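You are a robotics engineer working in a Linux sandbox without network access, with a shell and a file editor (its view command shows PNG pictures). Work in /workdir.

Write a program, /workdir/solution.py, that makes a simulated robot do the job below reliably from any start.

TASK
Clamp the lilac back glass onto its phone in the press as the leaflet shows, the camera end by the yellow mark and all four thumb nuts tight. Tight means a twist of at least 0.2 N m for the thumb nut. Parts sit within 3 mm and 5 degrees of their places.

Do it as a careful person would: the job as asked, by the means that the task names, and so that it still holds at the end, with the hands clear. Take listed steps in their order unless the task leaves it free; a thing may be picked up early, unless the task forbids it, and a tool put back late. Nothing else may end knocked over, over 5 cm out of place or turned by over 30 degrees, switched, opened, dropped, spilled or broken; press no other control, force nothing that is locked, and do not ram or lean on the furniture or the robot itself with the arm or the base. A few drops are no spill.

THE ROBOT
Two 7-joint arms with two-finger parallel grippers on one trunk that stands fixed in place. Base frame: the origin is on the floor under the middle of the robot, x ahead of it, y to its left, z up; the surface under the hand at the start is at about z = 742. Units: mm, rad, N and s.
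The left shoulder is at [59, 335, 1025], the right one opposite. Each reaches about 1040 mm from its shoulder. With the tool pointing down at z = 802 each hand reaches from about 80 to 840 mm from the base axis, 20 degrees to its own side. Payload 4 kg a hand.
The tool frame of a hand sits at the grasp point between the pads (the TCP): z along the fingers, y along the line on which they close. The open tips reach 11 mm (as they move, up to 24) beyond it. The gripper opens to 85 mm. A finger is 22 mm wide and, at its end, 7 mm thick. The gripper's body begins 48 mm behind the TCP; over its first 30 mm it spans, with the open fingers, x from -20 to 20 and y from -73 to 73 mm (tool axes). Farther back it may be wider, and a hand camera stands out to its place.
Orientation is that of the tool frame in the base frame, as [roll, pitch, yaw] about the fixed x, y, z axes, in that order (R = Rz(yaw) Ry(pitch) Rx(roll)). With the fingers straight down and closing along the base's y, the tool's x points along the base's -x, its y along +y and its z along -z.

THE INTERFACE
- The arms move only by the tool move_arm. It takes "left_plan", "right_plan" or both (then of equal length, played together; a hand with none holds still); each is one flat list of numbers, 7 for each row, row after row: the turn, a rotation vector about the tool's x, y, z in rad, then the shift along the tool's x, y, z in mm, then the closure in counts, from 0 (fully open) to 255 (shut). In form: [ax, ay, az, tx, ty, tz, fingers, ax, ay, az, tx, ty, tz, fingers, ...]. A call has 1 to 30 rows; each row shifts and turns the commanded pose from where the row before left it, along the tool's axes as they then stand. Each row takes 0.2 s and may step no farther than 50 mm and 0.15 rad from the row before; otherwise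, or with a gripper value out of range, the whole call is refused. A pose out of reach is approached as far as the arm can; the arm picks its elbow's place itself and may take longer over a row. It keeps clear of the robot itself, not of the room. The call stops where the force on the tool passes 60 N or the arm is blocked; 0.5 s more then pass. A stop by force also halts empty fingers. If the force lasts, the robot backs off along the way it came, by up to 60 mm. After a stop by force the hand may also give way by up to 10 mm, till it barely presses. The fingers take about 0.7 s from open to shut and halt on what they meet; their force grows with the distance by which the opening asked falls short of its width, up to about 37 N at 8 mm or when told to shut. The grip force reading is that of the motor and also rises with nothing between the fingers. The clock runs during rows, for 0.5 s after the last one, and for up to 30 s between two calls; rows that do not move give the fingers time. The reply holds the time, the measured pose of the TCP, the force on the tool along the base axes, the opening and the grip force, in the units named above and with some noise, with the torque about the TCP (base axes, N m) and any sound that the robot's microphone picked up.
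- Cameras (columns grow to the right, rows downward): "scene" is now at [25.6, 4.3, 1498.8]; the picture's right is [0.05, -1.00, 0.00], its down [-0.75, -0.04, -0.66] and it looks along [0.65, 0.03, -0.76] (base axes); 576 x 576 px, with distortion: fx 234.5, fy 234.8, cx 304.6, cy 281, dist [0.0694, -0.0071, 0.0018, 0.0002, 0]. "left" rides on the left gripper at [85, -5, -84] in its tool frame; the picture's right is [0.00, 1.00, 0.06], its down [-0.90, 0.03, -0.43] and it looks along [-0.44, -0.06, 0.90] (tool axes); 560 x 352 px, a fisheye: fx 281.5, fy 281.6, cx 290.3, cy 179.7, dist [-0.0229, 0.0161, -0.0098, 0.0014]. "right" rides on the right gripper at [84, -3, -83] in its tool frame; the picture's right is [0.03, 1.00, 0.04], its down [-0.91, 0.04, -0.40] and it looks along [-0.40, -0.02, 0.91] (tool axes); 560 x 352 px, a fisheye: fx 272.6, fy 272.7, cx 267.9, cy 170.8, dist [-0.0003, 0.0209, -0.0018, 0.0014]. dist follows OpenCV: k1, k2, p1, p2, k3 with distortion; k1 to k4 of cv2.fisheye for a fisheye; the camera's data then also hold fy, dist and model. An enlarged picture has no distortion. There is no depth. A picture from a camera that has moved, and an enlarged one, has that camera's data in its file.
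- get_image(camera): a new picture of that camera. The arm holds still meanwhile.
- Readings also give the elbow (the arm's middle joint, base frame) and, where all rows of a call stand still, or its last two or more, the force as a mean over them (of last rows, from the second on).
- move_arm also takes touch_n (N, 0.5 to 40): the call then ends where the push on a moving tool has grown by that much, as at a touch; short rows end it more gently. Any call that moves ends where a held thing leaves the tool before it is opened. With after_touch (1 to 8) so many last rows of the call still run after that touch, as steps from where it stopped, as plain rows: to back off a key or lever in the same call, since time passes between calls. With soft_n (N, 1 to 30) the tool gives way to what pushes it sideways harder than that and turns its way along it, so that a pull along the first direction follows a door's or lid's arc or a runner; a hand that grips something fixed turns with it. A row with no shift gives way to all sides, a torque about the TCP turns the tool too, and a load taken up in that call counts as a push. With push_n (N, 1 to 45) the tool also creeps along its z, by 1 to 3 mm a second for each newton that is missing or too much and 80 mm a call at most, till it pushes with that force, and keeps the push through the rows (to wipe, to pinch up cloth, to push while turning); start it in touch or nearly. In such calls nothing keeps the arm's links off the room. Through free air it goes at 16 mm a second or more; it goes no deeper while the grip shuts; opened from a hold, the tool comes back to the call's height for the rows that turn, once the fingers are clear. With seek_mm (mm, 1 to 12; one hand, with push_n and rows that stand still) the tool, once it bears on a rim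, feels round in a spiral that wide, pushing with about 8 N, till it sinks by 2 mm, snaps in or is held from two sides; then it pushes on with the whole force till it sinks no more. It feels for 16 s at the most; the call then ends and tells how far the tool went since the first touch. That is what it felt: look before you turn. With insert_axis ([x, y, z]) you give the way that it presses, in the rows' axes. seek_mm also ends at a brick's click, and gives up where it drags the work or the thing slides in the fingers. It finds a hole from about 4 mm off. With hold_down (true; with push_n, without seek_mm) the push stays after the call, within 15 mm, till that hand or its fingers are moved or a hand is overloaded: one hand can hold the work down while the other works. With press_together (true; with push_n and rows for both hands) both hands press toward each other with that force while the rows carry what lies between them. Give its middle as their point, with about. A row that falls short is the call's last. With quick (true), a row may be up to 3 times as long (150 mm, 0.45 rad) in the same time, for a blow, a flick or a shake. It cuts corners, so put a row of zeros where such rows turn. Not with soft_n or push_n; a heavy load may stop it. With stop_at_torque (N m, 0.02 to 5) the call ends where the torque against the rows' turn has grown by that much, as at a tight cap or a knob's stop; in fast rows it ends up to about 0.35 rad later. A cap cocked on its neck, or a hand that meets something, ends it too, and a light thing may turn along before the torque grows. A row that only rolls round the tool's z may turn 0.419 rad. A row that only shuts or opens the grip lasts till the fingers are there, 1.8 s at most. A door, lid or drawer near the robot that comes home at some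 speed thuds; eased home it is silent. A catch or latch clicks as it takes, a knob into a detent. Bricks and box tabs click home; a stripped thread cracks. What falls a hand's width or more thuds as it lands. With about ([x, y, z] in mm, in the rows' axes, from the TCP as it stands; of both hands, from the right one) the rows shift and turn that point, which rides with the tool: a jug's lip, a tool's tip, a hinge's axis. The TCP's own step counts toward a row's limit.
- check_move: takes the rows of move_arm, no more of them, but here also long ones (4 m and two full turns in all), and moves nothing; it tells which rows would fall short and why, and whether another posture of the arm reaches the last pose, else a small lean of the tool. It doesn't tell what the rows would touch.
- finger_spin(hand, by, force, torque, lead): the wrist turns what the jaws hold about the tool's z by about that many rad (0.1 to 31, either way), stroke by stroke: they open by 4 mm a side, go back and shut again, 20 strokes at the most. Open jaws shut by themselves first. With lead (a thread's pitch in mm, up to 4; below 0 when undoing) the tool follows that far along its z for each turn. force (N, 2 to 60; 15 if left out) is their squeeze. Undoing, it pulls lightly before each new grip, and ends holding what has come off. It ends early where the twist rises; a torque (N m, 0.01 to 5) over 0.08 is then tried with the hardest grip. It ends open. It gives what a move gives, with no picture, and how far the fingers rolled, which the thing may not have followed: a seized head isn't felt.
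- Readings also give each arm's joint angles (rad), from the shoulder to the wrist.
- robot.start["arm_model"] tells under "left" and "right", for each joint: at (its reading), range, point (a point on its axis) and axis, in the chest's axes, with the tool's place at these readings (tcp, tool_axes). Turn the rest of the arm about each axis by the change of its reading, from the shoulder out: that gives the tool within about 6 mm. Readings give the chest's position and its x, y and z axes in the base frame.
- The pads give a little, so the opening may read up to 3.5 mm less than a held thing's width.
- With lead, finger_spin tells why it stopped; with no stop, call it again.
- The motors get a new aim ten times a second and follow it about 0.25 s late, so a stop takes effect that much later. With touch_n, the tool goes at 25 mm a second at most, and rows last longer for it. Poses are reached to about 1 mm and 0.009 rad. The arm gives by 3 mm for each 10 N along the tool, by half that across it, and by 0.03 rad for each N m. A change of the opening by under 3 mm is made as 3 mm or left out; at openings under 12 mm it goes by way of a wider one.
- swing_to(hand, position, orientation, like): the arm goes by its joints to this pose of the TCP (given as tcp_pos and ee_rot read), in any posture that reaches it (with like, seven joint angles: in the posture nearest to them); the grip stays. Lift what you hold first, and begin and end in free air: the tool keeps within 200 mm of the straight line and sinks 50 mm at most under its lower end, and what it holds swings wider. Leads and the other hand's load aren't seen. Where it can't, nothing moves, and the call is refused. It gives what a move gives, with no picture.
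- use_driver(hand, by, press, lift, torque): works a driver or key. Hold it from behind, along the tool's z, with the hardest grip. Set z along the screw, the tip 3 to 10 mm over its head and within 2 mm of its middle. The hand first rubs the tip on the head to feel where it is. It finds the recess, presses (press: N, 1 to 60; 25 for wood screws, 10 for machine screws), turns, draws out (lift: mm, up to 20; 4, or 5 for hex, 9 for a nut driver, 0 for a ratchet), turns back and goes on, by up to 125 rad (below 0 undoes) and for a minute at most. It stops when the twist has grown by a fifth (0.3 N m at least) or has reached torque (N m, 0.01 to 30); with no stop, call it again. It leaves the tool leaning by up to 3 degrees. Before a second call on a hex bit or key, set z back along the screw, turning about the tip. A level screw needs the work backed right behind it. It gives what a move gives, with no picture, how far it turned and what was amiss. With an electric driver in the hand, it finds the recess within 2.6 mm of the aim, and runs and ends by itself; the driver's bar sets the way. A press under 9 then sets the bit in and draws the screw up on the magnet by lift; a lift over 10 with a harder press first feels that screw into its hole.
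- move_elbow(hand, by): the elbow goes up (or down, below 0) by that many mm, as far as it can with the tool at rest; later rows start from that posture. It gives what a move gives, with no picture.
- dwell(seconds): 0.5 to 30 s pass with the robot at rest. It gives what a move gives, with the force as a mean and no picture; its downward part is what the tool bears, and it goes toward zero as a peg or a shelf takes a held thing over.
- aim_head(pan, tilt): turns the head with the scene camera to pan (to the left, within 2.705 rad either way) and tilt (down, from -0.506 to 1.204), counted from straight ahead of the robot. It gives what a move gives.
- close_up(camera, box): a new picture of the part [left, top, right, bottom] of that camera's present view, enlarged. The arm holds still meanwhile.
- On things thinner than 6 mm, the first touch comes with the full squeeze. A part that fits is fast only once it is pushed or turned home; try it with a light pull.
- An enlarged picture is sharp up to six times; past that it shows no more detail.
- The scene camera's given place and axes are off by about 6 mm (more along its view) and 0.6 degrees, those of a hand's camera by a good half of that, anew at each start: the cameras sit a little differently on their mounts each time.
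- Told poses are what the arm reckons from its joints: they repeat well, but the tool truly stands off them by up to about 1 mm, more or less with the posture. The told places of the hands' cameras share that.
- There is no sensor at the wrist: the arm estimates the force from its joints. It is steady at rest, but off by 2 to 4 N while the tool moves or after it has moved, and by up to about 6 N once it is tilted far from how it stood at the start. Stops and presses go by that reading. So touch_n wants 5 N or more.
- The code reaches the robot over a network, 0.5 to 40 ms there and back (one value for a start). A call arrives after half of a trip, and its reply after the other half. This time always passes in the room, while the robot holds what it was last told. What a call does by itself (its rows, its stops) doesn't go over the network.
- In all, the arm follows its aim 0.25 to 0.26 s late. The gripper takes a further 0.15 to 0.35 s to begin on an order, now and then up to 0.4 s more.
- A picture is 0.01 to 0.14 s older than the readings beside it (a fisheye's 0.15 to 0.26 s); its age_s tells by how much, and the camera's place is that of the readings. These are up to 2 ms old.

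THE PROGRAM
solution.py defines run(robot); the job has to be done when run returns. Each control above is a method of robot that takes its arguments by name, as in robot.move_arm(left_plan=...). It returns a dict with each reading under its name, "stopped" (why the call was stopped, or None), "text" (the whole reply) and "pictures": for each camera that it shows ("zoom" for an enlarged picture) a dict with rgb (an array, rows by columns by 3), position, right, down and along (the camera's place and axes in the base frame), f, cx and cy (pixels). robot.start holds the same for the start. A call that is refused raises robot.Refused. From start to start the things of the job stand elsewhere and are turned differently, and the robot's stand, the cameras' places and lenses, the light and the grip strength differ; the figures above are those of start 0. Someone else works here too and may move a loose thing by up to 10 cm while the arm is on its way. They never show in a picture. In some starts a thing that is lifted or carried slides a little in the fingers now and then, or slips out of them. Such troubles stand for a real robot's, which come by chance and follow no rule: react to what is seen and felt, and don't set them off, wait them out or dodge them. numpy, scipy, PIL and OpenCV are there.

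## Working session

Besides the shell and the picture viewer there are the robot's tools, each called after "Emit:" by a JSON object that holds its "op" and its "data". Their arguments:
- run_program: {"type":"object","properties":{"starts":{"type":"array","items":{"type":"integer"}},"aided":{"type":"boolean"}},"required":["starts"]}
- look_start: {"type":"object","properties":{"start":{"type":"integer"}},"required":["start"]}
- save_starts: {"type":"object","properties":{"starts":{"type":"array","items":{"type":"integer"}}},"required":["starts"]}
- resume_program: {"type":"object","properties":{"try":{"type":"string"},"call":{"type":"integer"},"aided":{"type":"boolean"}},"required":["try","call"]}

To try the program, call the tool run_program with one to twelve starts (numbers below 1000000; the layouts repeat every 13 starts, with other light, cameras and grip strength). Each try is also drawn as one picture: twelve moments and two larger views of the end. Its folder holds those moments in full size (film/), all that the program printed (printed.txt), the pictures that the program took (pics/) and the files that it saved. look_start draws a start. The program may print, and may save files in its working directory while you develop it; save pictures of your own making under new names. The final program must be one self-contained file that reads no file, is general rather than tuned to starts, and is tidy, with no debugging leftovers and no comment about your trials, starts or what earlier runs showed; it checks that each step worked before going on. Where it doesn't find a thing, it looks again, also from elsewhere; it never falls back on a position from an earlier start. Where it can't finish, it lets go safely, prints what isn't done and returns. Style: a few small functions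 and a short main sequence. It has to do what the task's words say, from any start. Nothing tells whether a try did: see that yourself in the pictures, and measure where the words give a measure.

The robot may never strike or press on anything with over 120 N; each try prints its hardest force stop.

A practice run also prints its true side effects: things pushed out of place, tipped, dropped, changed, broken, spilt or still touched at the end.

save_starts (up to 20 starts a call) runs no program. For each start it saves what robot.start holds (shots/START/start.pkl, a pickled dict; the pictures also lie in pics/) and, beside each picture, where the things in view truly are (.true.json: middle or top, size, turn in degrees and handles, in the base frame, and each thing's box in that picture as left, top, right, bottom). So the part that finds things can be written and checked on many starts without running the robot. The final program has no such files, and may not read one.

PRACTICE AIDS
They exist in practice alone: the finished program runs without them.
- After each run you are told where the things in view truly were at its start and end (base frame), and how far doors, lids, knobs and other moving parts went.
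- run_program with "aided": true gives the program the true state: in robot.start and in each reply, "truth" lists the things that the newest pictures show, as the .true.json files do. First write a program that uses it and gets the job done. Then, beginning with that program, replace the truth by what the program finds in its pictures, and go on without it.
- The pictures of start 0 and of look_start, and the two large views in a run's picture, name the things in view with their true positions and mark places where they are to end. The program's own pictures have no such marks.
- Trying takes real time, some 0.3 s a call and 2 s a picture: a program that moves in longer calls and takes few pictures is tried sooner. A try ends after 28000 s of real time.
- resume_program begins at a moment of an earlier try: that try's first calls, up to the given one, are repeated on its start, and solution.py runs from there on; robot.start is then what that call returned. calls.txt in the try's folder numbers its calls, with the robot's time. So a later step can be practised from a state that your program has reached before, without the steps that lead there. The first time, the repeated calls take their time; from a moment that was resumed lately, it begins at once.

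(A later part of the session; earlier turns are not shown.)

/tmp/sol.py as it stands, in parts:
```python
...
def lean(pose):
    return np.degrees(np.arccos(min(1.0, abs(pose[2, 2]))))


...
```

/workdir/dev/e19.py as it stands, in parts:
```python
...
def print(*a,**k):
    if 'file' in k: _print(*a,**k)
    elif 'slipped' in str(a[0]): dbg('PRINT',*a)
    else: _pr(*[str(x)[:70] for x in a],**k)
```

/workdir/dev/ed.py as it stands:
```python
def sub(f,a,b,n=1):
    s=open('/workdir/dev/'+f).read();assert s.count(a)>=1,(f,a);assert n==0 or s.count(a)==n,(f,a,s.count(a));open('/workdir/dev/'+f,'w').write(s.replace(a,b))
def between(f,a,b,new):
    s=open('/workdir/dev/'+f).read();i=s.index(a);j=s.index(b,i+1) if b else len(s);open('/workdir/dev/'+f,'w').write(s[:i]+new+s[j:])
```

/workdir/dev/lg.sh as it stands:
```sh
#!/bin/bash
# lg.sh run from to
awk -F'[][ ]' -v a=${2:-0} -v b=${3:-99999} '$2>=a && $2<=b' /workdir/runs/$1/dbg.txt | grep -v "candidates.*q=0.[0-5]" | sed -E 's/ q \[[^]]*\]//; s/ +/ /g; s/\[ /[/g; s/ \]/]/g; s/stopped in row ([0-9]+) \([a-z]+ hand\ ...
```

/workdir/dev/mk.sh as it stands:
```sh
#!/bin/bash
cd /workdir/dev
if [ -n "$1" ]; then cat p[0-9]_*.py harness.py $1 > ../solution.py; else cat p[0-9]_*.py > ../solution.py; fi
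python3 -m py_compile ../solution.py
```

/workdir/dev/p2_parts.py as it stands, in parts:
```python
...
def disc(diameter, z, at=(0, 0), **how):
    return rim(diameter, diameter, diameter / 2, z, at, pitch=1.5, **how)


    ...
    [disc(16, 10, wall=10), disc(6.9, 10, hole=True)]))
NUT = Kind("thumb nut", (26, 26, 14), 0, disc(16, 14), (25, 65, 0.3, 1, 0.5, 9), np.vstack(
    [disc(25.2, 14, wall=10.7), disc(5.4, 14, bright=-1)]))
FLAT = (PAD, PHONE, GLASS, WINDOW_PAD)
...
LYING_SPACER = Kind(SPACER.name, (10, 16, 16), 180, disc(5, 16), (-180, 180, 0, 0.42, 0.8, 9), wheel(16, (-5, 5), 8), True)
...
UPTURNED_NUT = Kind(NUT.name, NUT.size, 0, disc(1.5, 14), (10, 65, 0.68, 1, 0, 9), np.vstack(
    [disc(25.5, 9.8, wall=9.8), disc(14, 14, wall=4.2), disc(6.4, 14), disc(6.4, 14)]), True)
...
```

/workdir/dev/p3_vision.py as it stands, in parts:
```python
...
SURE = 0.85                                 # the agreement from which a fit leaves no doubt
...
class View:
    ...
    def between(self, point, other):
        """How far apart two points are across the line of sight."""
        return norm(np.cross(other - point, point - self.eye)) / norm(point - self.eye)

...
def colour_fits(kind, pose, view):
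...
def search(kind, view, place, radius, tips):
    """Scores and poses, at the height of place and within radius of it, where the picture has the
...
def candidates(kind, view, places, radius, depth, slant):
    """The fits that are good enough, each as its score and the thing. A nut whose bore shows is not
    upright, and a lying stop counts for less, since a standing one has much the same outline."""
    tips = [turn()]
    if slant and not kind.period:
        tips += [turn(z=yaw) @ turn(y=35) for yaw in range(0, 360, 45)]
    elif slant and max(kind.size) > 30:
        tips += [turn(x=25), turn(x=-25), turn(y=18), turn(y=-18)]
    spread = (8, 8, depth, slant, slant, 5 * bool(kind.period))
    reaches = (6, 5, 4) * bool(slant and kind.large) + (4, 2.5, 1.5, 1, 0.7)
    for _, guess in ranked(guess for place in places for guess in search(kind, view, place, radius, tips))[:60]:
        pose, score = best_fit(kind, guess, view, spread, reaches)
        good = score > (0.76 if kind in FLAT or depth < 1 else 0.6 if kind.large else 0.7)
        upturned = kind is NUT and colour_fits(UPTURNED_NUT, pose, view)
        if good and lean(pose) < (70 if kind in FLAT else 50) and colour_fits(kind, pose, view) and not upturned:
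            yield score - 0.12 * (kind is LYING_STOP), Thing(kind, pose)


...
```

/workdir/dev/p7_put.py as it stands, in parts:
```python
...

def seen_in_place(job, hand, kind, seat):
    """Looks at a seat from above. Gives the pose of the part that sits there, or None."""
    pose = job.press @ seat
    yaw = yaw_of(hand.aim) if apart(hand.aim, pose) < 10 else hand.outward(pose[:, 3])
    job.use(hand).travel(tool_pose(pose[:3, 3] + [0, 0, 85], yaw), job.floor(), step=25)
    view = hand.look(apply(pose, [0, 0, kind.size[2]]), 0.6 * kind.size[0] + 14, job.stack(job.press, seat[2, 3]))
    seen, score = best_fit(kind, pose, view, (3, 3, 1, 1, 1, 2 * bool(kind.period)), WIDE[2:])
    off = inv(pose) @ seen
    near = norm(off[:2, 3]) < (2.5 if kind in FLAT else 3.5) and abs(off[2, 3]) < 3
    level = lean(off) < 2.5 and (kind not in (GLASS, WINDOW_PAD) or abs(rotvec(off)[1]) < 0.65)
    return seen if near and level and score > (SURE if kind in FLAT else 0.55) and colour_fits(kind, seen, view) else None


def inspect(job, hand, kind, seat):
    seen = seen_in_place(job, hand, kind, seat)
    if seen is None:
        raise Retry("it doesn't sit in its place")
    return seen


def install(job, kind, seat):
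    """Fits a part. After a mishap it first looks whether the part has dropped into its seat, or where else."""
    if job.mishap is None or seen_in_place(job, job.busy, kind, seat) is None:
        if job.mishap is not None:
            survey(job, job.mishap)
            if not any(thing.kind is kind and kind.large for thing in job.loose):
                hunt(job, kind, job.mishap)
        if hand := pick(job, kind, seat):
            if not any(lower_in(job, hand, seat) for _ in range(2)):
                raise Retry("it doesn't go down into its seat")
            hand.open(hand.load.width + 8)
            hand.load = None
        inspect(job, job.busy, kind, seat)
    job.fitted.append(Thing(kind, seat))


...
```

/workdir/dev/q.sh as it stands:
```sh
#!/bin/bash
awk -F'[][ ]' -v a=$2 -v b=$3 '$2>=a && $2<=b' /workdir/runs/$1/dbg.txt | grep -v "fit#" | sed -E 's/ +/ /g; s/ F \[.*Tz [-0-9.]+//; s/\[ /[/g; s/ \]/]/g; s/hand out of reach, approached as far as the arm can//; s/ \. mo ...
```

View /workdir/view/m.png

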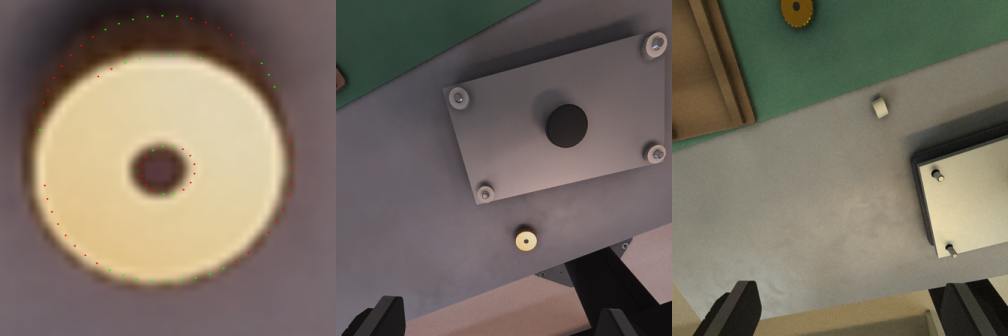

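```bash
cd /workdir/dev; cat > edit.py <<'E'
from ed import *
sub('p2_parts.py','disc(16, 14), (25, 65, 0.3, 1, 0.5, 9)','disc(16, 14), (25, 70, 0.12, 1, 0.5, 9)')
between('p3_vision.py','''        good = score >''','''            yield score - 0.12''','''        least = SURE if kind is LYING_SPACER else 0.76 if kind in FLAT or depth < 1 else 0.6 if kind.large else 0.7
        coloured = colour_fits(kind, pose, view) and not (kind is NUT and colour_fits(UPTURNED_NUT, pose, view))
        if score > least and coloured and lean(pose) < (70 if kind in FLAT else 50 if kind.period else 40):
''')
sub('p7_put.py','''    return seen if near and level and score > (SURE if kind in FLAT else 0.55) and colour_fits(kind, seen, view) else None''','''    clear = score > SURE and colour_fits(kind, seen, view) if kind in FLAT else score > 0.55
    return seen if near and level and clear else None''')
E
python3 edit.py; grep -h "seen_in_place" /workdir/runs/03[47]_*/dbg.txt | python3 -c "
import sys,re,collections,numpy as np
H=collections.defaultdict(list)
for l in sys.stdin:
    m=re.search(r'seen_in_place (.*?) \[(.*?)\] q=(\S+) d \[(.*?)\] true \[(.*?)\] (\S+)',l)
    if not m: continue
    p=np.array(m[2].split(),float);t=np.array(m[5].split(','),float);d=np.array(m[4].split(),float)
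    ok=np.hypot(*(p[:2]-t))<4 and abs(p[2]-float(m[6]))<5
    if np.hypot(*d[:2])<3.5 and abs(d[2])<3 and np.hypot(*d[3:5])<2.5: H[m[1],ok].append(float(m[3]))
for k in sorted(H): print(k,len(H[k]),np.sort(H[k])[:4] if k[1] else np.sort(H[k])[-4:])
"
```

```text
('back glass', np.False_) 4 [0.39 0.52 0.8  0.86]
('back glass', np.True_) 9 [0.97 0.98 0.98 0.98]
('end stop', np.False_) 44 [0.15 0.16 0.16 0.17]
('end stop', np.True_) 31 [0.91 0.92 0.92 0.92]
('phone', np.False_) 6 [0.24 0.24 0.25 0.28]
('phone', np.True_) 15 [0.88 0.88 0.9  0.92]
('plain pad', np.False_) 11 [0.37 0.38 0.41 0.44]
('plain pad', np.True_) 15 [0.93 0.94 0.94 0.94]
('pressure plate', np.False_) 9 [0.19 0.2  0.22 0.22]
('pressure plate', np.True_) 9 [0.85 0.86 0.86 0.87]
('spacer', np.False_) 55 [0.47 0.49 0.49 0.53]
('spacer', np.True_) 32 [0.58 0.78 0.8  0.81]
('thumb nut', np.False_) 25 [0.26 0.3  0.87 0.97]
('thumb nut', np.True_) 16 [0.87 0.95 0.95 0.95]
('windowed pad', np.False_) 2 [0.49 0.55]
('windowed pad', np.True_) 10 [0.93 0.94 0.97 0.97]
```

```bash
cd /workdir/dev; cat > edit.py <<'E'
from ed import *
sub('p7_put.py','def seen_in_place(job, hand, kind, seat):','def seen_in_place(job, hand, kind, seat, least):')
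sub('p7_put.py','if kind in FLAT else score > 0.55','if kind in FLAT else score > least')
sub('p7_put.py','seen = seen_in_place(job, hand, kind, seat)','seen = seen_in_place(job, hand, kind, seat, 0.5)')
sub('p7_put.py','seen_in_place(job, job.busy, kind, seat) is None','seen_in_place(job, job.busy, kind, seat, 0.7) is None')
E
python3 edit.py; python3 fake.py 0.015 4; cat e16.py; ./mk.sh e16.py
```

```text
0:473/6 1:617/13 2:458/6 3:463/4 def dev(robot): _run(robot)
```

Emit:
{"op": "run_program", "data": {"starts": [33,34,35,36,37,38,39,40,41,42], "aided": false}}

```text
start 33: the program ran to its end; ended at 1829 s after 658 calls; force stops 0; side effects: none; picture: runs/038_start33/film.png
truly, at the start (base frame, mm): press base middle [709.0, 35.0, 773.0], turned -96.0 degrees; plain silicone pad middle [858.0, 58.0, 745.0], turned -123.0 degrees; freshly glued phone middle [659.0, 252.0, 762.0], turned 142.0 degrees; lilac back glass middle [785.0, 263.0, 757.0], turned 100.0 degrees; windowed silicone pad middle [883.0, 271.0, 759.0], turned -95.0 degrees; pressure plate middle [830.0, -178.0, 765.0], turned -86.0 degrees; end stop middle [687.0, 160.0, 751.0], turned -98.0 degrees; end stop middle [757.0, 159.0, 751.0], turned -98.0 degrees; nylon spacer middle [616.0, -194.0, 748.0], turned -98.0 degrees; nylon spacer middle [752.0, -164.0, 748.0], turned -50.0 degrees; nylon spacer middle [731.0, -216.0, 748.0], turned -117.0 degrees; nylon spacer middle [613.0, -250.0, 748.0], turned -118.0 degrees; thumb nut middle [646.0, -145.0, 750.0], turned -70.0 degrees; thumb nut middle [672.0, -204.0, 750.0], turned -99.0 degrees; thumb nut middle [712.0, -101.0, 750.0], turned -96.0 degrees; thumb nut middle [751.0, -287.0, 750.0], turned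 -74.0 degrees
truly, at the end (base frame, mm): press base middle [705.0, 37.0, 773.0], turned -96.0 degrees; plain silicone pad middle [705.0, 36.0, 760.0], turned 84.0 degrees; freshly glued phone middle [705.0, 36.0, 768.0], turned -96.0 degrees; lilac back glass middle [705.0, 37.0, 771.0], turned -96.0 degrees; windowed silicone pad middle [704.0, 37.0, 774.0], turned -96.0 degrees; pressure plate middle [705.0, 37.0, 798.0], turned -96.0 degrees; end stop middle [713.0, 109.0, 767.0], turned -96.0 degrees; end stop middle [698.0, -34.0, 767.0], turned -96.0 degrees; nylon spacer middle [671.0, 121.0, 791.0], turned -62.0 degrees; nylon spacer middle [739.0, -47.0, 791.0], turned -34.0 degrees; nylon spacer middle [754.0, 112.0, 791.0], turned -88.0 degrees; nylon spacer middle [654.0, -37.0, 791.0], turned -70.0 degrees; thumb nut middle [672.0, 121.0, 803.0], turned -62.0 degrees; thumb nut middle [739.0, -46.0, 803.0], turned -61.0 degrees; thumb nut middle [655.0, -38.0, 803.0], turned -60.0 degrees; thumb nut middle [755.0, 113.0, 803.0], turned -59.0 degrees
fitting the phone: it slipped out of the fingers
fitting the back glass: it doesn't sit in its place
fitting the pressure plate: it has slid in the fingers
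Done: the back glass is clamped on its phone, and all four nuts are tight.
real 3405

start 34: the program ran to its end; ended at 1910 s after 685 calls; force stops 0; side effects: none; picture: runs/038_start34/film.png
truly, at the start (base frame, mm): press base middle [677.0, -2.0, 764.0], turned -81.0 degrees; plain silicone pad middle [827.0, 29.0, 737.0], turned -83.0 degrees; freshly glued phone middle [672.0, 302.0, 753.0], turned 73.0 degrees; lilac back glass middle [777.0, 260.0, 749.0], turned -97.0 degrees; windowed silicone pad middle [867.0, 230.0, 751.0], turned -95.0 degrees; pressure plate middle [837.0, -205.0, 756.0], turned -103.0 degrees; end stop middle [646.0, -201.0, 742.0], turned -72.0 degrees; end stop middle [708.0, 145.0, 742.0], turned -91.0 degrees; nylon spacer middle [721.0, -161.0, 739.0], turned -103.0 degrees; nylon spacer middle [598.0, -168.0, 739.0], turned -115.0 degrees; nylon spacer middle [732.0, -271.0, 739.0], turned -97.0 degrees; nylon spacer middle [728.0, -211.0, 739.0], turned -61.0 degrees; thumb nut middle [654.0, -280.0, 741.0], turned -78.0 degrees; thumb nut middle [664.0, -152.0, 741.0], turned -77.0 degrees; thumb nut middle [652.0, 177.0, 741.0], turned -101.0 degrees; thumb nut middle [702.0, -240.0, 741.0], turned -94.0 degrees
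truly, at the end (base frame, mm): press base middle [673.0, 2.0, 764.0], turned -81.0 degrees; plain silicone pad middle [673.0, 1.0, 752.0], turned -81.0 degrees; freshly glued phone middle [673.0, 2.0, 759.0], turned -81.0 degrees; lilac back glass middle [674.0, 1.0, 762.0], turned -81.0 degrees; windowed silicone pad middle [673.0, 2.0, 765.0], turned -81.0 degrees; pressure plate middle [673.0, 3.0, 790.0], turned -81.0 degrees; end stop middle [684.0, -69.0, 758.0], turned -81.0 degrees; end stop middle [663.0, 74.0, 758.0], turned -82.0 degrees; nylon spacer middle [619.0, 74.0, 783.0], turned -60.0 degrees; nylon spacer middle [726.0, -71.0, 783.0], turned -102.0 degrees; nylon spacer middle [643.0, -83.0, 783.0], turned -35.0 degrees; nylon spacer middle [702.0, 87.0, 783.0], turned -65.0 degrees; thumb nut middle [727.0, -71.0, 795.0], turned -7.0 degrees; thumb nut middle [620.0, 75.0, 795.0], turned -70.0 degrees; thumb nut middle [643.0, -83.0, 795.0], turned -58.0 degrees; thumb nut middle [703.0, 87.0, 795.0], turned -90.0 degrees
fitting the thumb nut: it isn't between the fingers
fitting the thumb nut: it slipped out of the fingers
fitting the thumb nut: it slipped out of the fingers
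Done: the back glass is clamped on its phone, and all four nuts are tight.
real 3387

start 35: the program ran to its end; ended at 1650 s after 602 calls; force stops 0; side effects: none; picture: runs/038_start35/film.png
truly, at the start (base frame, mm): press base middle [691.0, 37.0, 766.0], turned -102.0 degrees; plain silicone pad middle [877.0, 74.0, 738.0], turned -82.0 degrees; freshly glued phone middle [649.0, 265.0, 754.0], turned -85.0 degrees; lilac back glass middle [764.0, 282.0, 750.0], turned 101.0 degrees; windowed silicone pad middle [859.0, 297.0, 752.0], turned 105.0 degrees; pressure plate middle [839.0, -141.0, 757.0], turned -102.0 degrees; end stop middle [649.0, 165.0, 743.0], turned -79.0 degrees; end stop middle [749.0, 176.0, 743.0], turned -82.0 degrees; nylon spacer middle [698.0, -217.0, 740.0], turned -102.0 degrees; nylon spacer middle [747.0, -198.0, 740.0], turned -104.0 degrees; nylon spacer middle [769.0, -273.0, 740.0], turned -80.0 degrees; nylon spacer middle [663.0, -242.0, 740.0], turned -71.0 degrees; thumb nut middle [618.0, -174.0, 742.0], turned -96.0 degrees; thumb nut middle [643.0, -119.0, 742.0], turned -102.0 degrees; thumb nut middle [668.0, -188.0, 742.0], turned -87.0 degrees; thumb nut middle [737.0, -136.0, 742.0], turned -101.0 degrees
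truly, at the end (base frame, mm): press base middle [686.0, 40.0, 766.0], turned -101.0 degrees; plain silicone pad middle [687.0, 39.0, 753.0], turned -101.0 degrees; freshly glued phone middle [686.0, 39.0, 760.0], turned -101.0 degrees; lilac back glass middle [687.0, 39.0, 764.0], turned -101.0 degrees; windowed silicone pad middle [686.0, 40.0, 767.0], turned -101.0 degrees; pressure plate middle [686.0, 40.0, 791.0], turned -101.0 degrees; end stop middle [672.0, -31.0, 759.0], turned -101.0 degrees; end stop middle [701.0, 110.0, 759.0], turned -101.0 degrees; nylon spacer middle [629.0, -30.0, 784.0], turned -19.0 degrees; nylon spacer middle [661.0, 125.0, 784.0], turned -64.0 degrees; nylon spacer middle [712.0, -48.0, 784.0], turned -46.0 degrees; nylon spacer middle [743.0, 109.0, 784.0], turned -42.0 degrees; thumb nut middle [630.0, -31.0, 796.0], turned -55.0 degrees; thumb nut middle [743.0, 110.0, 796.0], turned -123.0 degrees; thumb nut middle [712.0, -47.0, 796.0], turned -57.0 degrees; thumb nut middle [661.0, 126.0, 796.0], turned -80.0 degrees
fitting the thumb nut: it isn't between the fingers
Done: the back glass is clamped on its phone, and all four nuts are tight.
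real 2972

start 36: the program ran to its end; ended at 84 s after 42 calls; force stops 0; side effects: none; picture: runs/038_start36/film.png
truly, at the start (base frame, mm): press base middle [701.0, 47.0, 772.0], turned -90.0 degrees; plain silicone pad middle [853.0, 98.0, 745.0], turned -99.0 degrees; freshly glued phone middle [629.0, 289.0, 761.0], turned 129.0 degrees; lilac back glass middle [740.0, 293.0, 757.0], turned -76.0 degrees; windowed silicone pad middle [836.0, 317.0, 759.0], turned 106.0 degrees; pressure plate middle [853.0, -138.0, 764.0], turned -85.0 degrees; end stop middle [648.0, 184.0, 750.0], turned -104.0 degrees; end stop middle [789.0, 163.0, 750.0], turned -92.0 degrees; nylon spacer middle [701.0, -105.0, 747.0], turned -134.0 degrees; nylon spacer middle [753.0, -118.0, 747.0], turned -104.0 degrees; nylon spacer middle [750.0, -179.0, 747.0], turned -46.0 degrees; nylon spacer middle [760.0, -210.0, 747.0], turned -127.0 degrees; thumb nut middle [628.0, -68.0, 749.0], turned -68.0 degrees; thumb nut middle [658.0, -137.0, 749.0], turned -76.0 degrees; thumb nut middle [628.0, -222.0, 749.0], turned -114.0 degrees; thumb nut middle [688.0, -199.0, 749.0], turned -117.0 degrees
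truly, at the end (base frame, mm): press base middle [701.0, 47.0, 772.0], turned -90.0 degrees; plain silicone pad middle [853.0, 98.0, 745.0], turned -99.0 degrees; freshly glued phone middle [629.0, 289.0, 761.0], turned 129.0 degrees; lilac back glass middle [740.0, 293.0, 757.0], turned -76.0 degrees; windowed silicone pad middle [836.0, 317.0, 759.0], turned 106.0 degrees; pressure plate middle [853.0, -138.0, 764.0], turned -85.0 degrees; end stop middle [648.0, 184.0, 750.0], turned -104.0 degrees; end stop middle [789.0, 163.0, 750.0], turned -92.0 degrees; nylon spacer middle [701.0, -105.0, 747.0], turned -134.0 degrees; nylon spacer middle [753.0, -118.0, 747.0], turned -104.0 degrees; nylon spacer middle [750.0, -179.0, 747.0], turned -46.0 degrees; nylon spacer middle [760.0, -210.0, 747.0], turned -127.0 degrees; thumb nut middle [628.0, -68.0, 749.0], turned -68.0 degrees; thumb nut middle [658.0, -137.0, 749.0], turned -76.0 degrees; thumb nut middle [628.0, -222.0, 749.0], turned -114.0 degrees; thumb nut middle [688.0, -199.0, 749.0], turned -117.0 degrees
setting up the press: the left arm falls short
setting up the press: the left arm falls short
setting up the press: the left arm falls short
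setting up the press: the left arm falls short
setting up the press: the left arm falls short
setting up the press: the left arm falls short
setting up the press: the left arm falls short
setting up the press: the left arm falls short
setting up the press: the left arm falls short
setting up the press: the left arm falls short
Stopped, as setting up the press failed again and again. Not done: setting up the press, finding the parts, fitting the end stop, fitting the end stop, fitting the plain pad, fitting the phone, fitting the back glass, fitting the windowed pad, fitting the pressure plate, fitting the spacer, fitting the spacer, fitting the spacer, fitting the spacer, fitting the thumb nut, running the nut down, fitting the thumb nut, running the nut down, fitting the thumb nut, running the nut down, fitting the thumb nut, running the nut down, tightening the nuts, putting the press back.
real 71

start 37: the program ran to its end; ended at 1565 s after 557 calls; force stops 0; side effects: none; picture: runs/038_start37/film.png
truly, at the start (base frame, mm): press base middle [707.0, 48.0, 781.0], turned -101.0 degrees; plain silicone pad middle [855.0, 100.0, 753.0], turned -120.0 degrees; freshly glued phone middle [648.0, 300.0, 770.0], turned 90.0 degrees; lilac back glass middle [763.0, 296.0, 765.0], turned -93.0 degrees; windowed silicone pad middle [865.0, 291.0, 767.0], turned 95.0 degrees; pressure plate middle [845.0, -108.0, 773.0], turned -112.0 degrees; end stop middle [664.0, 211.0, 759.0], turned -93.0 degrees; end stop middle [771.0, 192.0, 759.0], turned -84.0 degrees; nylon spacer middle [752.0, -107.0, 756.0], turned -68.0 degrees; nylon spacer middle [688.0, -250.0, 756.0], turned -77.0 degrees; nylon spacer middle [723.0, -154.0,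 756.0], turned -86.0 degrees; nylon spacer middle [647.0, -133.0, 756.0], turned -62.0 degrees; thumb nut middle [655.0, -170.0, 758.0], turned -96.0 degrees; thumb nut middle [711.0, -83.0, 758.0], turned -113.0 degrees; thumb nut middle [620.0, -219.0, 758.0], turned -73.0 degrees; thumb nut middle [631.0, -62.0, 758.0], turned -59.0 degrees
truly, at the end (base frame, mm): press base middle [704.0, 50.0, 781.0], turned -101.0 degrees; plain silicone pad middle [704.0, 49.0, 768.0], turned 79.0 degrees; freshly glued phone middle [704.0, 49.0, 776.0], turned -101.0 degrees; lilac back glass middle [703.0, 50.0, 779.0], turned -101.0 degrees; windowed silicone pad middle [704.0, 49.0, 782.0], turned -101.0 degrees; pressure plate middle [703.0, 49.0, 806.0], turned -101.0 degrees; end stop middle [690.0, -21.0, 775.0], turned -101.0 degrees; end stop middle [718.0, 121.0, 775.0], turned -101.0 degrees; nylon spacer middle [760.0, 120.0, 799.0], turned -23.0 degrees; nylon spacer middle [730.0, -37.0, 799.0], turned -58.0 degrees; nylon spacer middle [678.0, 136.0, 799.0], turned -51.0 degrees; nylon spacer middle [647.0, -21.0, 799.0], turned -114.0 degrees; thumb nut middle [678.0, 136.0, 811.0], turned -93.0 degrees; thumb nut middle [648.0, -21.0, 811.0], turned -50.0 degrees; thumb nut middle [730.0, -37.0, 811.0], turned -34.0 degrees; thumb nut middle [760.0, 121.0, 811.0], turned -128.0 degrees
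Done: the back glass is clamped on its phone, and all four nuts are tight.
real 2893

start 38: the program ran to its end; ended at 1613 s after 578 calls; force stops 0; side effects: none; picture: runs/038_start38/film.png
truly, at the start (base frame, mm): press base middle [692.0, -21.0, 768.0], turned -118.0 degrees; plain silicone pad middle [831.0, -39.0, 741.0], turned -106.0 degrees; freshly glued phone middle [669.0, 223.0, 757.0], turned 72.0 degrees; lilac back glass middle [767.0, 211.0, 753.0], turned 82.0 degrees; windowed silicone pad middle [870.0, 198.0, 755.0], turned 73.0 degrees; pressure plate middle [826.0, -243.0, 760.0], turned -90.0 degrees; end stop middle [668.0, -198.0, 746.0], turned 106.0 degrees; end stop middle [711.0, -289.0, 746.0], turned -66.0 degrees; nylon spacer middle [748.0, -185.0, 743.0], turned -84.0 degrees; nylon spacer middle [697.0, -257.0, 743.0], turned -102.0 degrees; nylon spacer middle [667.0, 117.0, 743.0], turned -99.0 degrees; nylon spacer middle [596.0, -265.0, 743.0], turned -112.0 degrees; thumb nut middle [615.0, -143.0, 745.0], turned -69.0 degrees; thumb nut middle [645.0, -312.0, 745.0], turned -75.0 degrees; thumb nut middle [749.0, 120.0, 745.0], turned -96.0 degrees; thumb nut middle [629.0, -239.0, 745.0], turned -99.0 degrees
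truly, at the end (base frame, mm): press base middle [691.0, -19.0, 768.0], turned -101.0 degrees; plain silicone pad middle [691.0, -18.0, 756.0], turned -101.0 degrees; freshly glued phone middle [691.0, -19.0, 763.0], turned -101.0 degrees; lilac back glass middle [691.0, -20.0, 766.0], turned -101.0 degrees; windowed silicone pad middle [691.0, -20.0, 769.0], turned -101.0 degrees; pressure plate middle [690.0, -20.0, 794.0], turned -101.0 degrees; end stop middle [705.0, 51.0, 762.0], turned 79.0 degrees; end stop middle [678.0, -90.0, 762.0], turned -101.0 degrees; nylon spacer middle [664.0, 66.0, 787.0], turned -40.0 degrees; nylon spacer middle [747.0, 51.0, 787.0], turned -50.0 degrees; nylon spacer middle [716.0, -106.0, 787.0], turned -115.0 degrees; nylon spacer middle [634.0, -90.0, 787.0], turned -88.0 degrees; thumb nut middle [717.0, -106.0, 799.0], turned -21.0 degrees; thumb nut middle [665.0, 67.0, 799.0], turned -37.0 degrees; thumb nut middle [635.0, -90.0, 799.0], turned -36.0 degrees; thumb nut middle [747.0, 51.0, 799.0], turned -111.0 degrees
Done: the back glass is clamped on its phone, and all four nuts are tight.
real 2946

start 39: the program ran to its end; ended at 1848 s after 692 calls; force stops 0; side effects: none; picture: runs/038_start39/film.png
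truly, at the start (base frame, mm): press base middle [658.0, 58.0, 774.0], turned -87.0 degrees; plain silicone pad middle [849.0, 109.0, 747.0], turned -103.0 degrees; freshly glued phone middle [666.0, 295.0, 763.0], turned 93.0 degrees; lilac back glass middle [754.0, 295.0, 759.0], turned 75.0 degrees; windowed silicone pad middle [852.0, 288.0, 761.0], turned 95.0 degrees; pressure plate middle [825.0, -114.0, 766.0], turned -79.0 degrees; end stop middle [646.0, 187.0, 752.0], turned -83.0 degrees; end stop middle [642.0, -199.0, 752.0], turned -131.0 degrees; nylon spacer middle [699.0, -105.0, 749.0], turned -90.0 degrees; nylon spacer middle [737.0, -137.0, 749.0], turned -109.0 degrees; nylon spacer middle [727.0, -215.0, 749.0], turned -104.0 degrees; nylon spacer middle [748.0, 180.0, 749.0], turned -91.0 degrees; thumb nut middle [604.0, -123.0, 751.0], turned -88.0 degrees; thumb nut middle [712.0, -181.0, 751.0], turned -116.0 degrees; thumb nut middle [612.0, -235.0, 751.0], turned -99.0 degrees; thumb nut middle [650.0, -76.0, 751.0], turned -123.0 degrees
truly, at the end (base frame, mm): press base middle [658.0, 57.0, 774.0], turned -87.0 degrees; plain silicone pad middle [658.0, 56.0, 762.0], turned 93.0 degrees; freshly glued phone middle [657.0, 57.0, 769.0], turned -87.0 degrees; lilac back glass middle [658.0, 56.0, 772.0], turned -87.0 degrees; windowed silicone pad middle [658.0, 56.0, 775.0], turned -87.0 degrees; pressure plate middle [657.0, 57.0, 800.0], turned -87.0 degrees; end stop middle [655.0, 129.0, 768.0], turned -87.0 degrees; end stop middle [662.0, -15.0, 768.0], turned -87.0 degrees; nylon spacer middle [704.0, -21.0, 793.0], turned -72.0 degrees; nylon spacer middle [695.0, 139.0, 793.0], turned -115.0 degrees; nylon spacer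 middle [620.0, -25.0, 793.0], turned 23.0 degrees; nylon spacer middle [612.0, 135.0, 793.0], turned -115.0 degrees; thumb nut middle [703.0, -21.0, 805.0], turned 28.0 degrees; thumb nut middle [612.0, 135.0, 805.0], turned -110.0 degrees; thumb nut middle [620.0, -25.0, 805.0], turned -43.0 degrees; thumb nut middle [696.0, 139.0, 805.0], turned 172.0 degrees
fitting the spacer: it slipped out of the fingers
fitting the thumb nut: it slipped out of the fingers
fitting the thumb nut: it slipped out of the fingers
Done: the back glass is clamped on its phone, and all four nuts are tight.
real 3167

start 40: the program ran to its end; ended at 1759 s after 631 calls; force stops 0; side effects: none; picture: runs/038_start40/film.png
truly, at the start (base frame, mm): press base middle [665.0, 80.0, 776.0], turned -92.0 degrees; plain silicone pad middle [848.0, 143.0, 748.0], turned -81.0 degrees; freshly glued phone middle [674.0, 319.0, 764.0], turned -87.0 degrees; lilac back glass middle [765.0, 327.0, 760.0], turned 98.0 degrees; windowed silicone pad middle [868.0, 323.0, 762.0], turned 90.0 degrees; pressure plate middle [849.0, -85.0, 768.0], turned -83.0 degrees; end stop middle [673.0, -172.0, 754.0], turned 95.0 degrees; end stop middle [766.0, 214.0, 754.0], turned -82.0 degrees; nylon spacer middle [731.0, -84.0, 751.0], turned -83.0 degrees; nylon spacer middle [666.0, -127.0, 751.0], turned -98.0 degrees; nylon spacer middle [741.0, -142.0, 751.0], turned -123.0 degrees; nylon spacer middle [859.0, -204.0, 751.0], turned -95.0 degrees; thumb nut middle [631.0, -134.0, 753.0], turned -112.0 degrees; thumb nut middle [743.0, -191.0, 753.0], turned -115.0 degrees; thumb nut middle [621.0, 213.0, 753.0], turned -99.0 degrees; thumb nut middle [667.0, -46.0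, 753.0], turned -84.0 degrees
truly, at the end (base frame, mm): press base middle [666.0, 78.0, 776.0], turned -92.0 degrees; plain silicone pad middle [665.0, 78.0, 763.0], turned -92.0 degrees; freshly glued phone middle [666.0, 78.0, 770.0], turned -93.0 degrees; lilac back glass middle [666.0, 78.0, 774.0], turned -92.0 degrees; windowed silicone pad middle [666.0, 78.0, 777.0], turned -92.0 degrees; pressure plate middle [666.0, 78.0, 801.0], turned -92.0 degrees; end stop middle [668.0, 150.0, 770.0], turned 88.0 degrees; end stop middle [663.0, 6.0, 770.0], turned -92.0 degrees; nylon spacer middle [704.0, -3.0, 794.0], turned -77.0 degrees; nylon spacer middle [712.0, 156.0, 794.0], turned -56.0 degrees; nylon spacer middle [626.0, 160.0, 794.0], turned -87.0 degrees; nylon spacer middle [620.0, 0.0, 794.0], turned -72.0 degrees; thumb nut middle [711.0, 156.0, 806.0], turned -117.0 degrees; thumb nut middle [704.0, -3.0, 806.0], turned -86.0 degrees; thumb nut middle [627.0, 160.0, 806.0], turned -132.0 degrees; thumb nut middle [620.0, 0.0, 806.0], turned -68.0 degrees
fitting the plain pad: it slipped out of the fingers
fitting the pressure plate: it isn't between the fingers
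Done: the back glass is clamped on its phone, and all four nuts are tight.
real 3181

start 41: the program ran to its end; ended at 1697 s after 610 calls; force stops 0; side effects: none; picture: runs/038_start41/film.png
truly, at the start (base frame, mm): press base middle [704.0, 83.0, 781.0], turned -106.0 degrees; plain silicone pad middle [827.0, 133.0, 753.0], turned -104.0 degrees; freshly glued phone middle [659.0, 351.0, 770.0], turned -84.0 degrees; lilac back glass middle [753.0, 355.0, 765.0], turned 105.0 degrees; windowed silicone pad middle [846.0, 369.0, 767.0], turned 106.0 degrees; pressure plate middle [873.0, -55.0, 773.0], turned -88.0 degrees; end stop middle [657.0, 252.0, 759.0], turned -64.0 degrees; end stop middle [776.0, -182.0, 759.0], turned 114.0 degrees; nylon spacer middle [623.0, -146.0, 756.0], turned -97.0 degrees; nylon spacer middle [696.0, -225.0, 756.0], turned -93.0 degrees; nylon spacer middle [728.0, -160.0, 756.0], turned -88.0 degrees; nylon spacer middle [743.0, -64.0, 756.0], turned -85.0 degrees; thumb nut middle [751.0, 206.0, 758.0], turned -84.0 degrees; thumb nut middle [670.0, -105.0, 758.0], turned -91.0 degrees; thumb nut middle [644.0, -208.0, 758.0], turned -89.0 degrees; thumb nut middle [729.0, -119.0, 758.0], turned -120.0 degrees
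truly, at the end (base frame, mm): press base middle [704.0, 84.0, 781.0], turned -102.0 degrees; plain silicone pad middle [704.0, 83.0, 768.0], turned -102.0 degrees; freshly glued phone middle [703.0, 85.0, 776.0], turned -101.0 degrees; lilac back glass middle [704.0, 84.0, 779.0], turned -102.0 degrees; windowed silicone pad middle [703.0, 84.0, 782.0], turned -101.0 degrees; pressure plate middle [704.0, 84.0, 806.0], turned -102.0 degrees; end stop middle [719.0, 155.0, 775.0], turned -101.0 degrees; end stop middle [689.0, 14.0, 775.0], turned 78.0 degrees; nylon spacer middle [679.0, 171.0, 799.0], turned -58.0 degrees; nylon spacer middle [729.0, -2.0, 799.0], turned -70.0 degrees; nylon spacer middle [646.0, 15.0, 799.0], turned -130.0 degrees; nylon spacer middle [760.0, 154.0, 799.0], turned -52.0 degrees; thumb nut middle [761.0, 154.0, 811.0], turned 180.0 degrees; thumb nut middle [647.0, 14.0, 811.0], turned -59.0 degrees; thumb nut middle [729.0, -2.0, 811.0], turned -45.0 degrees; thumb nut middle [679.0, 171.0, 811.0], turned -113.0 degrees
fitting the end stop: it slipped out of the fingers
fitting the phone: it slipped out of the fingers
Done: the back glass is clamped on its phone, and all four nuts are tight.
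real 3144

start 42: the program ran to its end; ended at 1601 s after 588 calls; force stops 0; side effects: none; picture: runs/038_start42/film.png
truly, at the start (base frame, mm): press base middle [693.0, 81.0, 775.0], turned -100.0 degrees; plain silicone pad middle [822.0, 157.0, 748.0], turned -86.0 degrees; freshly glued phone middle [625.0, 315.0, 764.0], turned 87.0 degrees; lilac back glass middle [735.0, 323.0, 760.0], turned -95.0 degrees; windowed silicone pad middle [834.0, 313.0, 762.0], turned 97.0 degrees; pressure plate middle [833.0, -113.0, 767.0], turned -90.0 degrees; end stop middle [636.0, -158.0, 753.0], turned 105.0 degrees; end stop middle [673.0, -86.0, 753.0], turned -59.0 degrees; nylon spacer middle [643.0, -64.0, 750.0], turned -90.0 degrees; nylon spacer middle [720.0, -72.0, 750.0], turned -101.0 degrees; nylon spacer middle [752.0, 216.0, 750.0], turned -73.0 degrees; nylon spacer middle [626.0, -126.0, 750.0], turned -78.0 degrees; thumb nut middle [729.0, -226.0, 752.0], turned -82.0 degrees; thumb nut middle [625.0, 193.0, 752.0], turned -68.0 degrees; thumb nut middle [743.0, -135.0, 752.0], turned -114.0 degrees; thumb nut middle [700.0, -176.0, 752.0], turned -86.0 degrees
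truly, at the end (base frame, mm): press base middle [688.0, 83.0, 775.0], turned -99.0 degrees; plain silicone pad middle [688.0, 82.0, 763.0], turned -99.0 degrees; freshly glued phone middle [688.0, 82.0, 770.0], turned -99.0 degrees; lilac back glass middle [688.0, 82.0, 773.0], turned -99.0 degrees; windowed silicone pad middle [688.0, 82.0, 776.0], turned -99.0 degrees; pressure plate middle [687.0, 83.0, 801.0], turned -99.0 degrees; end stop middle [699.0, 154.0, 769.0], turned 81.0 degrees; end stop middle [676.0, 12.0, 769.0], turned -99.0 degrees; nylon spacer middle [658.0, 169.0, 794.0], turned -90.0 degrees; nylon spacer middle [633.0, 11.0, 794.0], turned -110.0 degrees; nylon spacer middle [716.0, -3.0, 794.0], turned -59.0 degrees; thumb nut middle [633.0, 11.0, 806.0], turned -32.0 degrees; thumb nut middle [659.0, 169.0, 806.0], turned -121.0 degrees; thumb nut middle [742.0, 155.0, 806.0], turned -149.0 degrees; thumb nut middle [716.0, -3.0, 806.0], turned -48.0 degrees; new element middle [684.0, -499.0, 785.0], turned -82.0 degrees
fitting the thumb nut: it slipped out of the fingers
Done: the back glass is clamped on its phone, and all four nuts are tight.
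real 3112
```

```bash
cd /workdir/dev; ./q.sh 038_start36 0 10 260; grep "fit#1 " /workdir/runs/038_start36/dbg.txt | head -2 | cut -c1-120
```

```text
[0 0s] >> attempt setting up the press
[0 0s] >> find_press
[1 4s] r [480.1 -400.3 990.6] [179.9 -0.1 15.] w 85.1 0.0 q [0.1 -0. 1.2 0.5] 
[2 8s] l [621.4 73.9 1039.8] [180. -7.9 -59.6] w 85.1 0.0 q [1.7 1. 1.7 0.2] left : row 16 (row 16: joint 1 at its end (1 is at the shoulder); short by 7.0 mm and 0.052 rad)
[2 8s] PRINT setting up the press: the left arm falls short
[3 9s] l [621.4 73.9 1039.9] [180. -7.9 -59.6] w 85.1 0.1 q [1.7 1. 1.7 0.2] 
[4 10s] l [621.4 73.9 1039.9] [180. -7.9 -59.6] w 85.1 0.1 q [1.7 1. 1.7 0.2] 
[4 10s] >> find_press
[5 12s] l [479.1 400.5 989.7] [179.8 -0.1 -15.3] w 85.1 0.0 q [1.5 0.8 1.5 -0.4] 
[6 13s] . swin l [479.7 400.2 989.8] [179.9 0. -14.9] w 85.1 0.0 q [1.6 0.8 1.5 -0.4] {'hand': 'left', 'position': [480.0, 400.0, 990.0], 'orientation': [3.141592653589793, 0.0, -0.2617993877991496], 'like': [2.405, -0.799, 1.386, 1.508, 0.798, 1.747, 0.0]}
[7 16s] l [632.3 79.9 1023.4] [-179.9 -8.1 -24.4] w 85.1 0.1 q [1.6 1.2 1.7 -0.5] left : row 9 (row 9: joint 1 at its end (1 is at the shoulder); short by 28.0 mm and 0.017 rad)
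[7 16s] PRINT setting up the press: the left arm falls short
[8 16s] l [632.3 80. 1023.7] [-179.8 -8.2 -24.4] w 85.1 0.1 q [1.6 1.2 1.7 -0.5] 
[8 16s] >> find_press
[9 19s] l [480.5 399.5 988.4] [-180. -0.4 -15.3] w 85.1 0.1 q [1.3 1. 1.7 -0.5] 
[10 21s] . swin l [480.5 399.7 990.2] [179.9 0.1 -14.9] w 85.1 0.1 q [1.6 0.8 1.5 -0.4] {'hand': 'left', 'position': [480.0, 400.0, 990.0], 'orientation': [3.141592653589793, 0.0, -0.2617993877991496], 'like': [2.405, -0.799, 1.386, 1.508, 0.798, 1.747, 0.0]}
```

```bash
cd /workdir/dev; for s in 34 35 40; do c=$(grep "isn't between" /workdir/runs/038_start$s/dbg.txt | head -1 | sed 's/\[\([0-9]*\) .*/\1/'); ./lg.sh 038_start$s $((c-4)) $c 130 | cut -c1-110; ./lg.sh 038_start$s $c $((c+40)) 130 | grep "confirm" | head -2; done; c=$(grep "doesn't sit" /workdir/runs/038_start33/dbg.txt | head -1 | sed 's/\[\([0-9]*\) .*/\1/'); ./lg.sh 038_start33 $((c-7)) $((c+26)) 130 | grep -v "candidates\|find_press" | awk '{k=$1 $3 $4} k!=p{print} {p=k}' | grep -v "w 85"
```

```text
[340 575s] fit#90 candidates thumb nut [650.7 176.7 734.5 0. 0. 0.] q=0.97 d [0.3 -0.2 0. 0. 0. 0.]
[341 577s] l [652.7 175.9 832.2] [-179.9 0.2 -15.] w 34.3 0.1 F [3.0,0.8,0.3] Tz -0.02 
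[342 578s] l [650.7 176.7 782.] [-179.9 0.2 -15.] w 34.3 0.0 F [1.7,0.6,-1.2] Tz -0.08 
[343 580s] l [650.9 176.2 761.6] [-179.9 0.2 -15.] w 34.3 0.0 F [2.9,-0.1,-1.4] Tz 0.04 t9
[344 581s] l [650.9 176.2 761.6] [-179.9 0.2 -15.] w 16.5 0.1 F [2.9,0.0,-1.5] Tz 0.04 
[344 581s] PRINT fitting the thumb nut: it isn't between the fingers
[358 606s] >> confirm thumb nut [664.7 -152.6 735.2 0. 0. 0.]
[436 1030s] fit#116 candidates thumb nut [617. -173.8 735. 0. 0. 0.] q=0.98 d [-0.1 -0.2 0. 0. 0. 0.]
[437 1032s] r [618. -173.5 832.1] [180. -0.3 14.9] w 35.3 0.0 F [0.8,0.9,0.5] Tz 0.07 
[438 1033s] r [617.3 -173.8 781.8] [180. -0.3 14.9] w 35.3 0.1 F [0.9,-0.4,-1.6] Tz 0.01 
[439 1035s] r [617.2 -173.8 761.4] [180. -0.3 14.9] w 35.3 0.0 F [0.9,0.2,0.6] Tz 0.01 t9
[440 1036s] r [617.3 -173.8 761.5] [180. -0.3 14.9] w 17.3 0.0 F [1.0,0.2,0.6] Tz 0.01 
[440 1036s] PRINT fitting the thumb nut: it isn't between the fingers
[454 1058s] >> confirm thumb nut [677.6 -237.3 736.9 -2.9 17.6 45.5]
[457 1083s] >> confirm thumb nut [679.5 -234.8 735. 0. 0. 0.]
[276 560s] r [816.7 -89.3 858.6] [180. -20. 7.4] w 43.9 0.1 F [-0.8,-1.1,1.2] Tz 0.07 
[277 561s] r [830.8 -88.6 822.7] [180. -20. 7.4] w 43.9 0.0 F [-2.0,-0.1,-0.5] Tz 0.03 
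[278 562s] r [830.8 -88.4 821.6] [180. -20. 7.4] w 43.9 0.1 F [-2.1,0.5,-0.5] Tz 0.03 
[279 565s] r [840.8 -85.7 794.] [180. -20. 7.4] w 43.9 0.0 F [-1.7,-0.5,-0.1] Tz -0.02 t9
[280 566s] r [840.8 -85.7 793.9] [180. -20. 7.4] w 20.9 0.0 F [-1.9,-0.4,-0.1] Tz -0.01 
[280 566s] PRINT fitting the pressure plate: it isn't between the fingers
[292 590s] >> confirm pressure plate [815.6 -1.7 744.7 0. 0. 97.3]
[310 616s] >> confirm spacer [741.3 -144.4 745.3 0. 0. 0.]
[217 451s] fit#50 measure_grip back glass [471.3 40.1 780. -0.3 -3.5 83.5] q=0.97 d [-0.1 0.4 0.4 -0.1 0. -0.1]
[218 453s] l [471.6 41.2 794.3] [-179.7 3.6 -96.7] w 58.0 31.9 F [-0.8,0.6,0.5] Tz 0.11 
[219 455s] l [472.4 40.8 787.4] [-179.9 0.3 -96.8] w 58.0 31.1 F [-0.6,3.4,8.7] Tz 0.15 t13
[220 456s] l [472.5 40.8 787.4] [-179.9 0.3 -96.8] w 58.0 31.6 F [-0.6,3.3,8.6] Tz 0.15 t13
[221 456s] fit#51 measure_grip back glass [472.1 38.9 773. -0.1 -0.3 83.5] q=0.95 d [-0. -0.1 -0.2 0. -0.1 0.]
[222 458s] l [472.4 40.9 787.4] [-179.9 0.3 -96.8] w 66.0 0.1 F [-0.1,0.6,0.8] Tz 0.15 
[223 460s] l [471.6 37.7 855.1] [-179.9 0.3 -96.8] w 66.0 0.0 F [0.7,2.1,-0.3] Tz 0.04 
[224 460s] fit#52 seen_in_place back glass [472.2 38.3 772.1 -0. -2.3 83.3] q=0.92 d [0.5 -0.7 2.5 -0. -2.3 -0.1]
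[224 460s] PRINT fitting the back glass: it doesn't sit in its place
[225 461s] l [471.6 37.7 854.9] [180. 0.3 -96.8] w 66.0 0.0 F [0.6,2.1,-0.3] Tz 0.04 
[226 463s] l [467.8 11.4 1025.7] [-179.9 -0.2 -36.1] w 66.0 0.0 F [-1.1,1.0,1.1] Tz 0.07 
[227 464s] l [467.8 11.4 1025.7] [-179.9 -0.2 -35.6] w 84.9 0.1 F [-0.8,0.6,-0.4] Tz 0.04 
[229 468s] l [471.3 39.1 855.2] [-179.9 -0.1 -35.6] w 84.9 0.1 F [-0.7,-0.3,-0.5] Tz 0.21 
[230 468s] fit#54 seen_in_place back glass [471.9 39.4 771.9 -0.2 -1.7 83.4] q=0.99 d [1.1 -0.4 2.3 -0.2 -1.7 -0.1]
[231 470s] l [471.4 7.5 1047.2] [-179.9 -0.2 -35.6] w 84.9 0.0 F [-0.4,-0.3,0.0] Tz 0.02 
[232 470s] >> hunt back glass
[233 480s] l [455.5 25. 950.5] [-179.9 -0.2 -35.5] w 84.9 0.0 F [0.6,0.2,-0.1] Tz 0.04 
[234 480s] HUNTED 48s back glass [472.2 39.4 772.2 -0. -1.3 83.5]
[234 480s] HTRUE
[234 480s] >> drag back glass [472.2 39.4 772.2 -0. -1.3 83.5]
[234 480s] >> confirm back glass [472.2 39.4 772.2 -0. -1.3 83.5]
[235 511s] l [472.3 37.1 866.1] [-178.5 0.1 -6.7] w 84.9 0.1 F [-1.5,0.6,-1.7] Tz 0.29 
[236 511s] fit#57 seen_again back glass [472.2 39.4 772.1 -0.3 -1.6 83.4] q=0.99 d [0.1 0. -0. -0.3 -0.3 -0.1]
[237 513s] l [472.3 37. 866.3] [-178.6 0.1 -6.7] w 35.6 0.0 F [-0.9,-0.3,-0.4] Tz 0.19 
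[238 514s] l [472.2 38.9 811.9] [-179.9 0.1 -6.7] w 35.6 0.1 F [-1.7,0.1,0.1] Tz 0.13 
[239 516s] l [472.1 38. 795.7] [-179.9 0.1 -6.7] w 35.6 0.7 F [0.1,0.4,1.0] Tz 0.12 t6 STOP7 touch
[240 518s] l [472.1 38.4 795.1] [-179.7 0. -6.7] w 36.1 1.1 F [-1.0,0.7,8.2] Tz 0.14 {'push_n': 8}
[241 519s] l [471.6 36.4 795.1] [180. -0.4 -6.7] w 36.1 0.9 F [-0.7,0.2,8.7] Tz 0.1 {'push_n': 8}
[242 520s] l [470.8 37.1 820.8] [179.8 -0.1 -6.4] w 35.6 0.1 F [-0.4,0.6,-0.7] Tz 0.09 
[243 521s] l [470.2 39. 849.9] [179.7 0.4 -6.4] w 35.6 0.0 F [1.0,1.1,0.0] Tz -0.05 
[244 522s] l [471.6 38.6 854.2] [179.8 0.4 -6.4] w 35.6 0.1 F [-0.6,0.7,-0.3] Tz -0.01 
[245 522s] fit#58 seen_in_place back glass [472.1 37.7 770. -0.1 0.2 83.5] q=1.00 d [-0.5 -0.8 0.4 -0.1 0.2 0.]
[245 522s] CHECKPOINT fitting the back glass
[245 522s] >> attempt fitting the windowed pad windowed pad
[245 522s] >> slide windowed pad [882.6 270.7 758. 0. 0. 85.]
[245 522s] >> confirm windowed pad [882.6 270.7 758. 0. 0. 85.]
[246 526s] l [885.7 273.1 845.7] [179.8 -27.1 -4.6] w 35.6 0.0 F [0.0,1.8,0.9] Tz -0.35 
[247 526s] l [887. 270.2 845.6] [179.8 -27.1 -4.7] w 35.6 0.0 F [-1.1,2.1,-0.2] Tz -0.18 
[250 529s] l [887. 270.2 845.6] [179.8 -27.1 -4.7] w 43.2 0.0 F [-1.2,2.0,-0.2] Tz -0.18 
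```

Emit:
{"op": "save_starts", "data": {"starts": [36,1000,1001,1002,1003,1004,1005,1006,1007,1008,1009,1010,1011,1012,1013,1014,1015,1016,1017,1018]}}

```text
shots/36: start.pkl, pics/000_scene.true.json, pics/000_right.true.json, pics/000_left.true.json
shots/1000: start.pkl, pics/000_scene.true.json, pics/000_right.true.json, pics/000_left.true.json
shots/1001: start.pkl, pics/000_scene.true.json, pics/000_right.true.json, pics/000_left.true.json
shots/1002: start.pkl, pics/000_scene.true.json, pics/000_right.true.json, pics/000_left.true.json
shots/1003: start.pkl, pics/000_scene.true.json, pics/000_right.true.json, pics/000_left.true.json
shots/1004: start.pkl, pics/000_scene.true.json, pics/000_right.true.json, pics/000_left.true.json
shots/1005: start.pkl, pics/000_scene.true.json, pics/000_right.true.json, pics/000_left.true.json
shots/1006: start.pkl, pics/000_scene.true.json, pics/000_right.true.json, pics/000_left.true.json
shots/1007: start.pkl, pics/000_scene.true.json, pics/000_right.true.json, pics/000_left.true.json
shots/1008: start.pkl, pics/000_scene.true.json, pics/000_right.true.json, pics/000_left.true.json
shots/1009: start.pkl, pics/000_scene.true.json, pics/000_right.true.json, pics/000_left.true.json
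shots/1010: start.pkl, pics/000_scene.true.json, pics/000_right.true.json, pics/000_left.true.json
shots/1011: start.pkl, pics/000_scene.true.json, pics/000_right.true.json, pics/000_left.true.json
shots/1012: start.pkl, pics/000_scene.true.json, pics/000_right.true.json, pics/000_left.true.json
shots/1013: start.pkl, pics/000_scene.true.json, pics/000_right.true.json, pics/000_left.true.json
shots/1014: start.pkl, pics/000_scene.true.json, pics/000_right.true.json, pics/000_left.true.json
shots/1015: start.pkl, pics/000_scene.true.json, pics/000_right.true.json, pics/000_left.true.json
shots/1016: start.pkl, pics/000_scene.true.json, pics/000_right.true.json, pics/000_left.true.json
shots/1017: start.pkl, pics/000_scene.true.json, pics/000_right.true.json, pics/000_left.true.json
shots/1018: start.pkl, pics/000_scene.true.json, pics/000_right.true.json, pics/000_left.true.json
```

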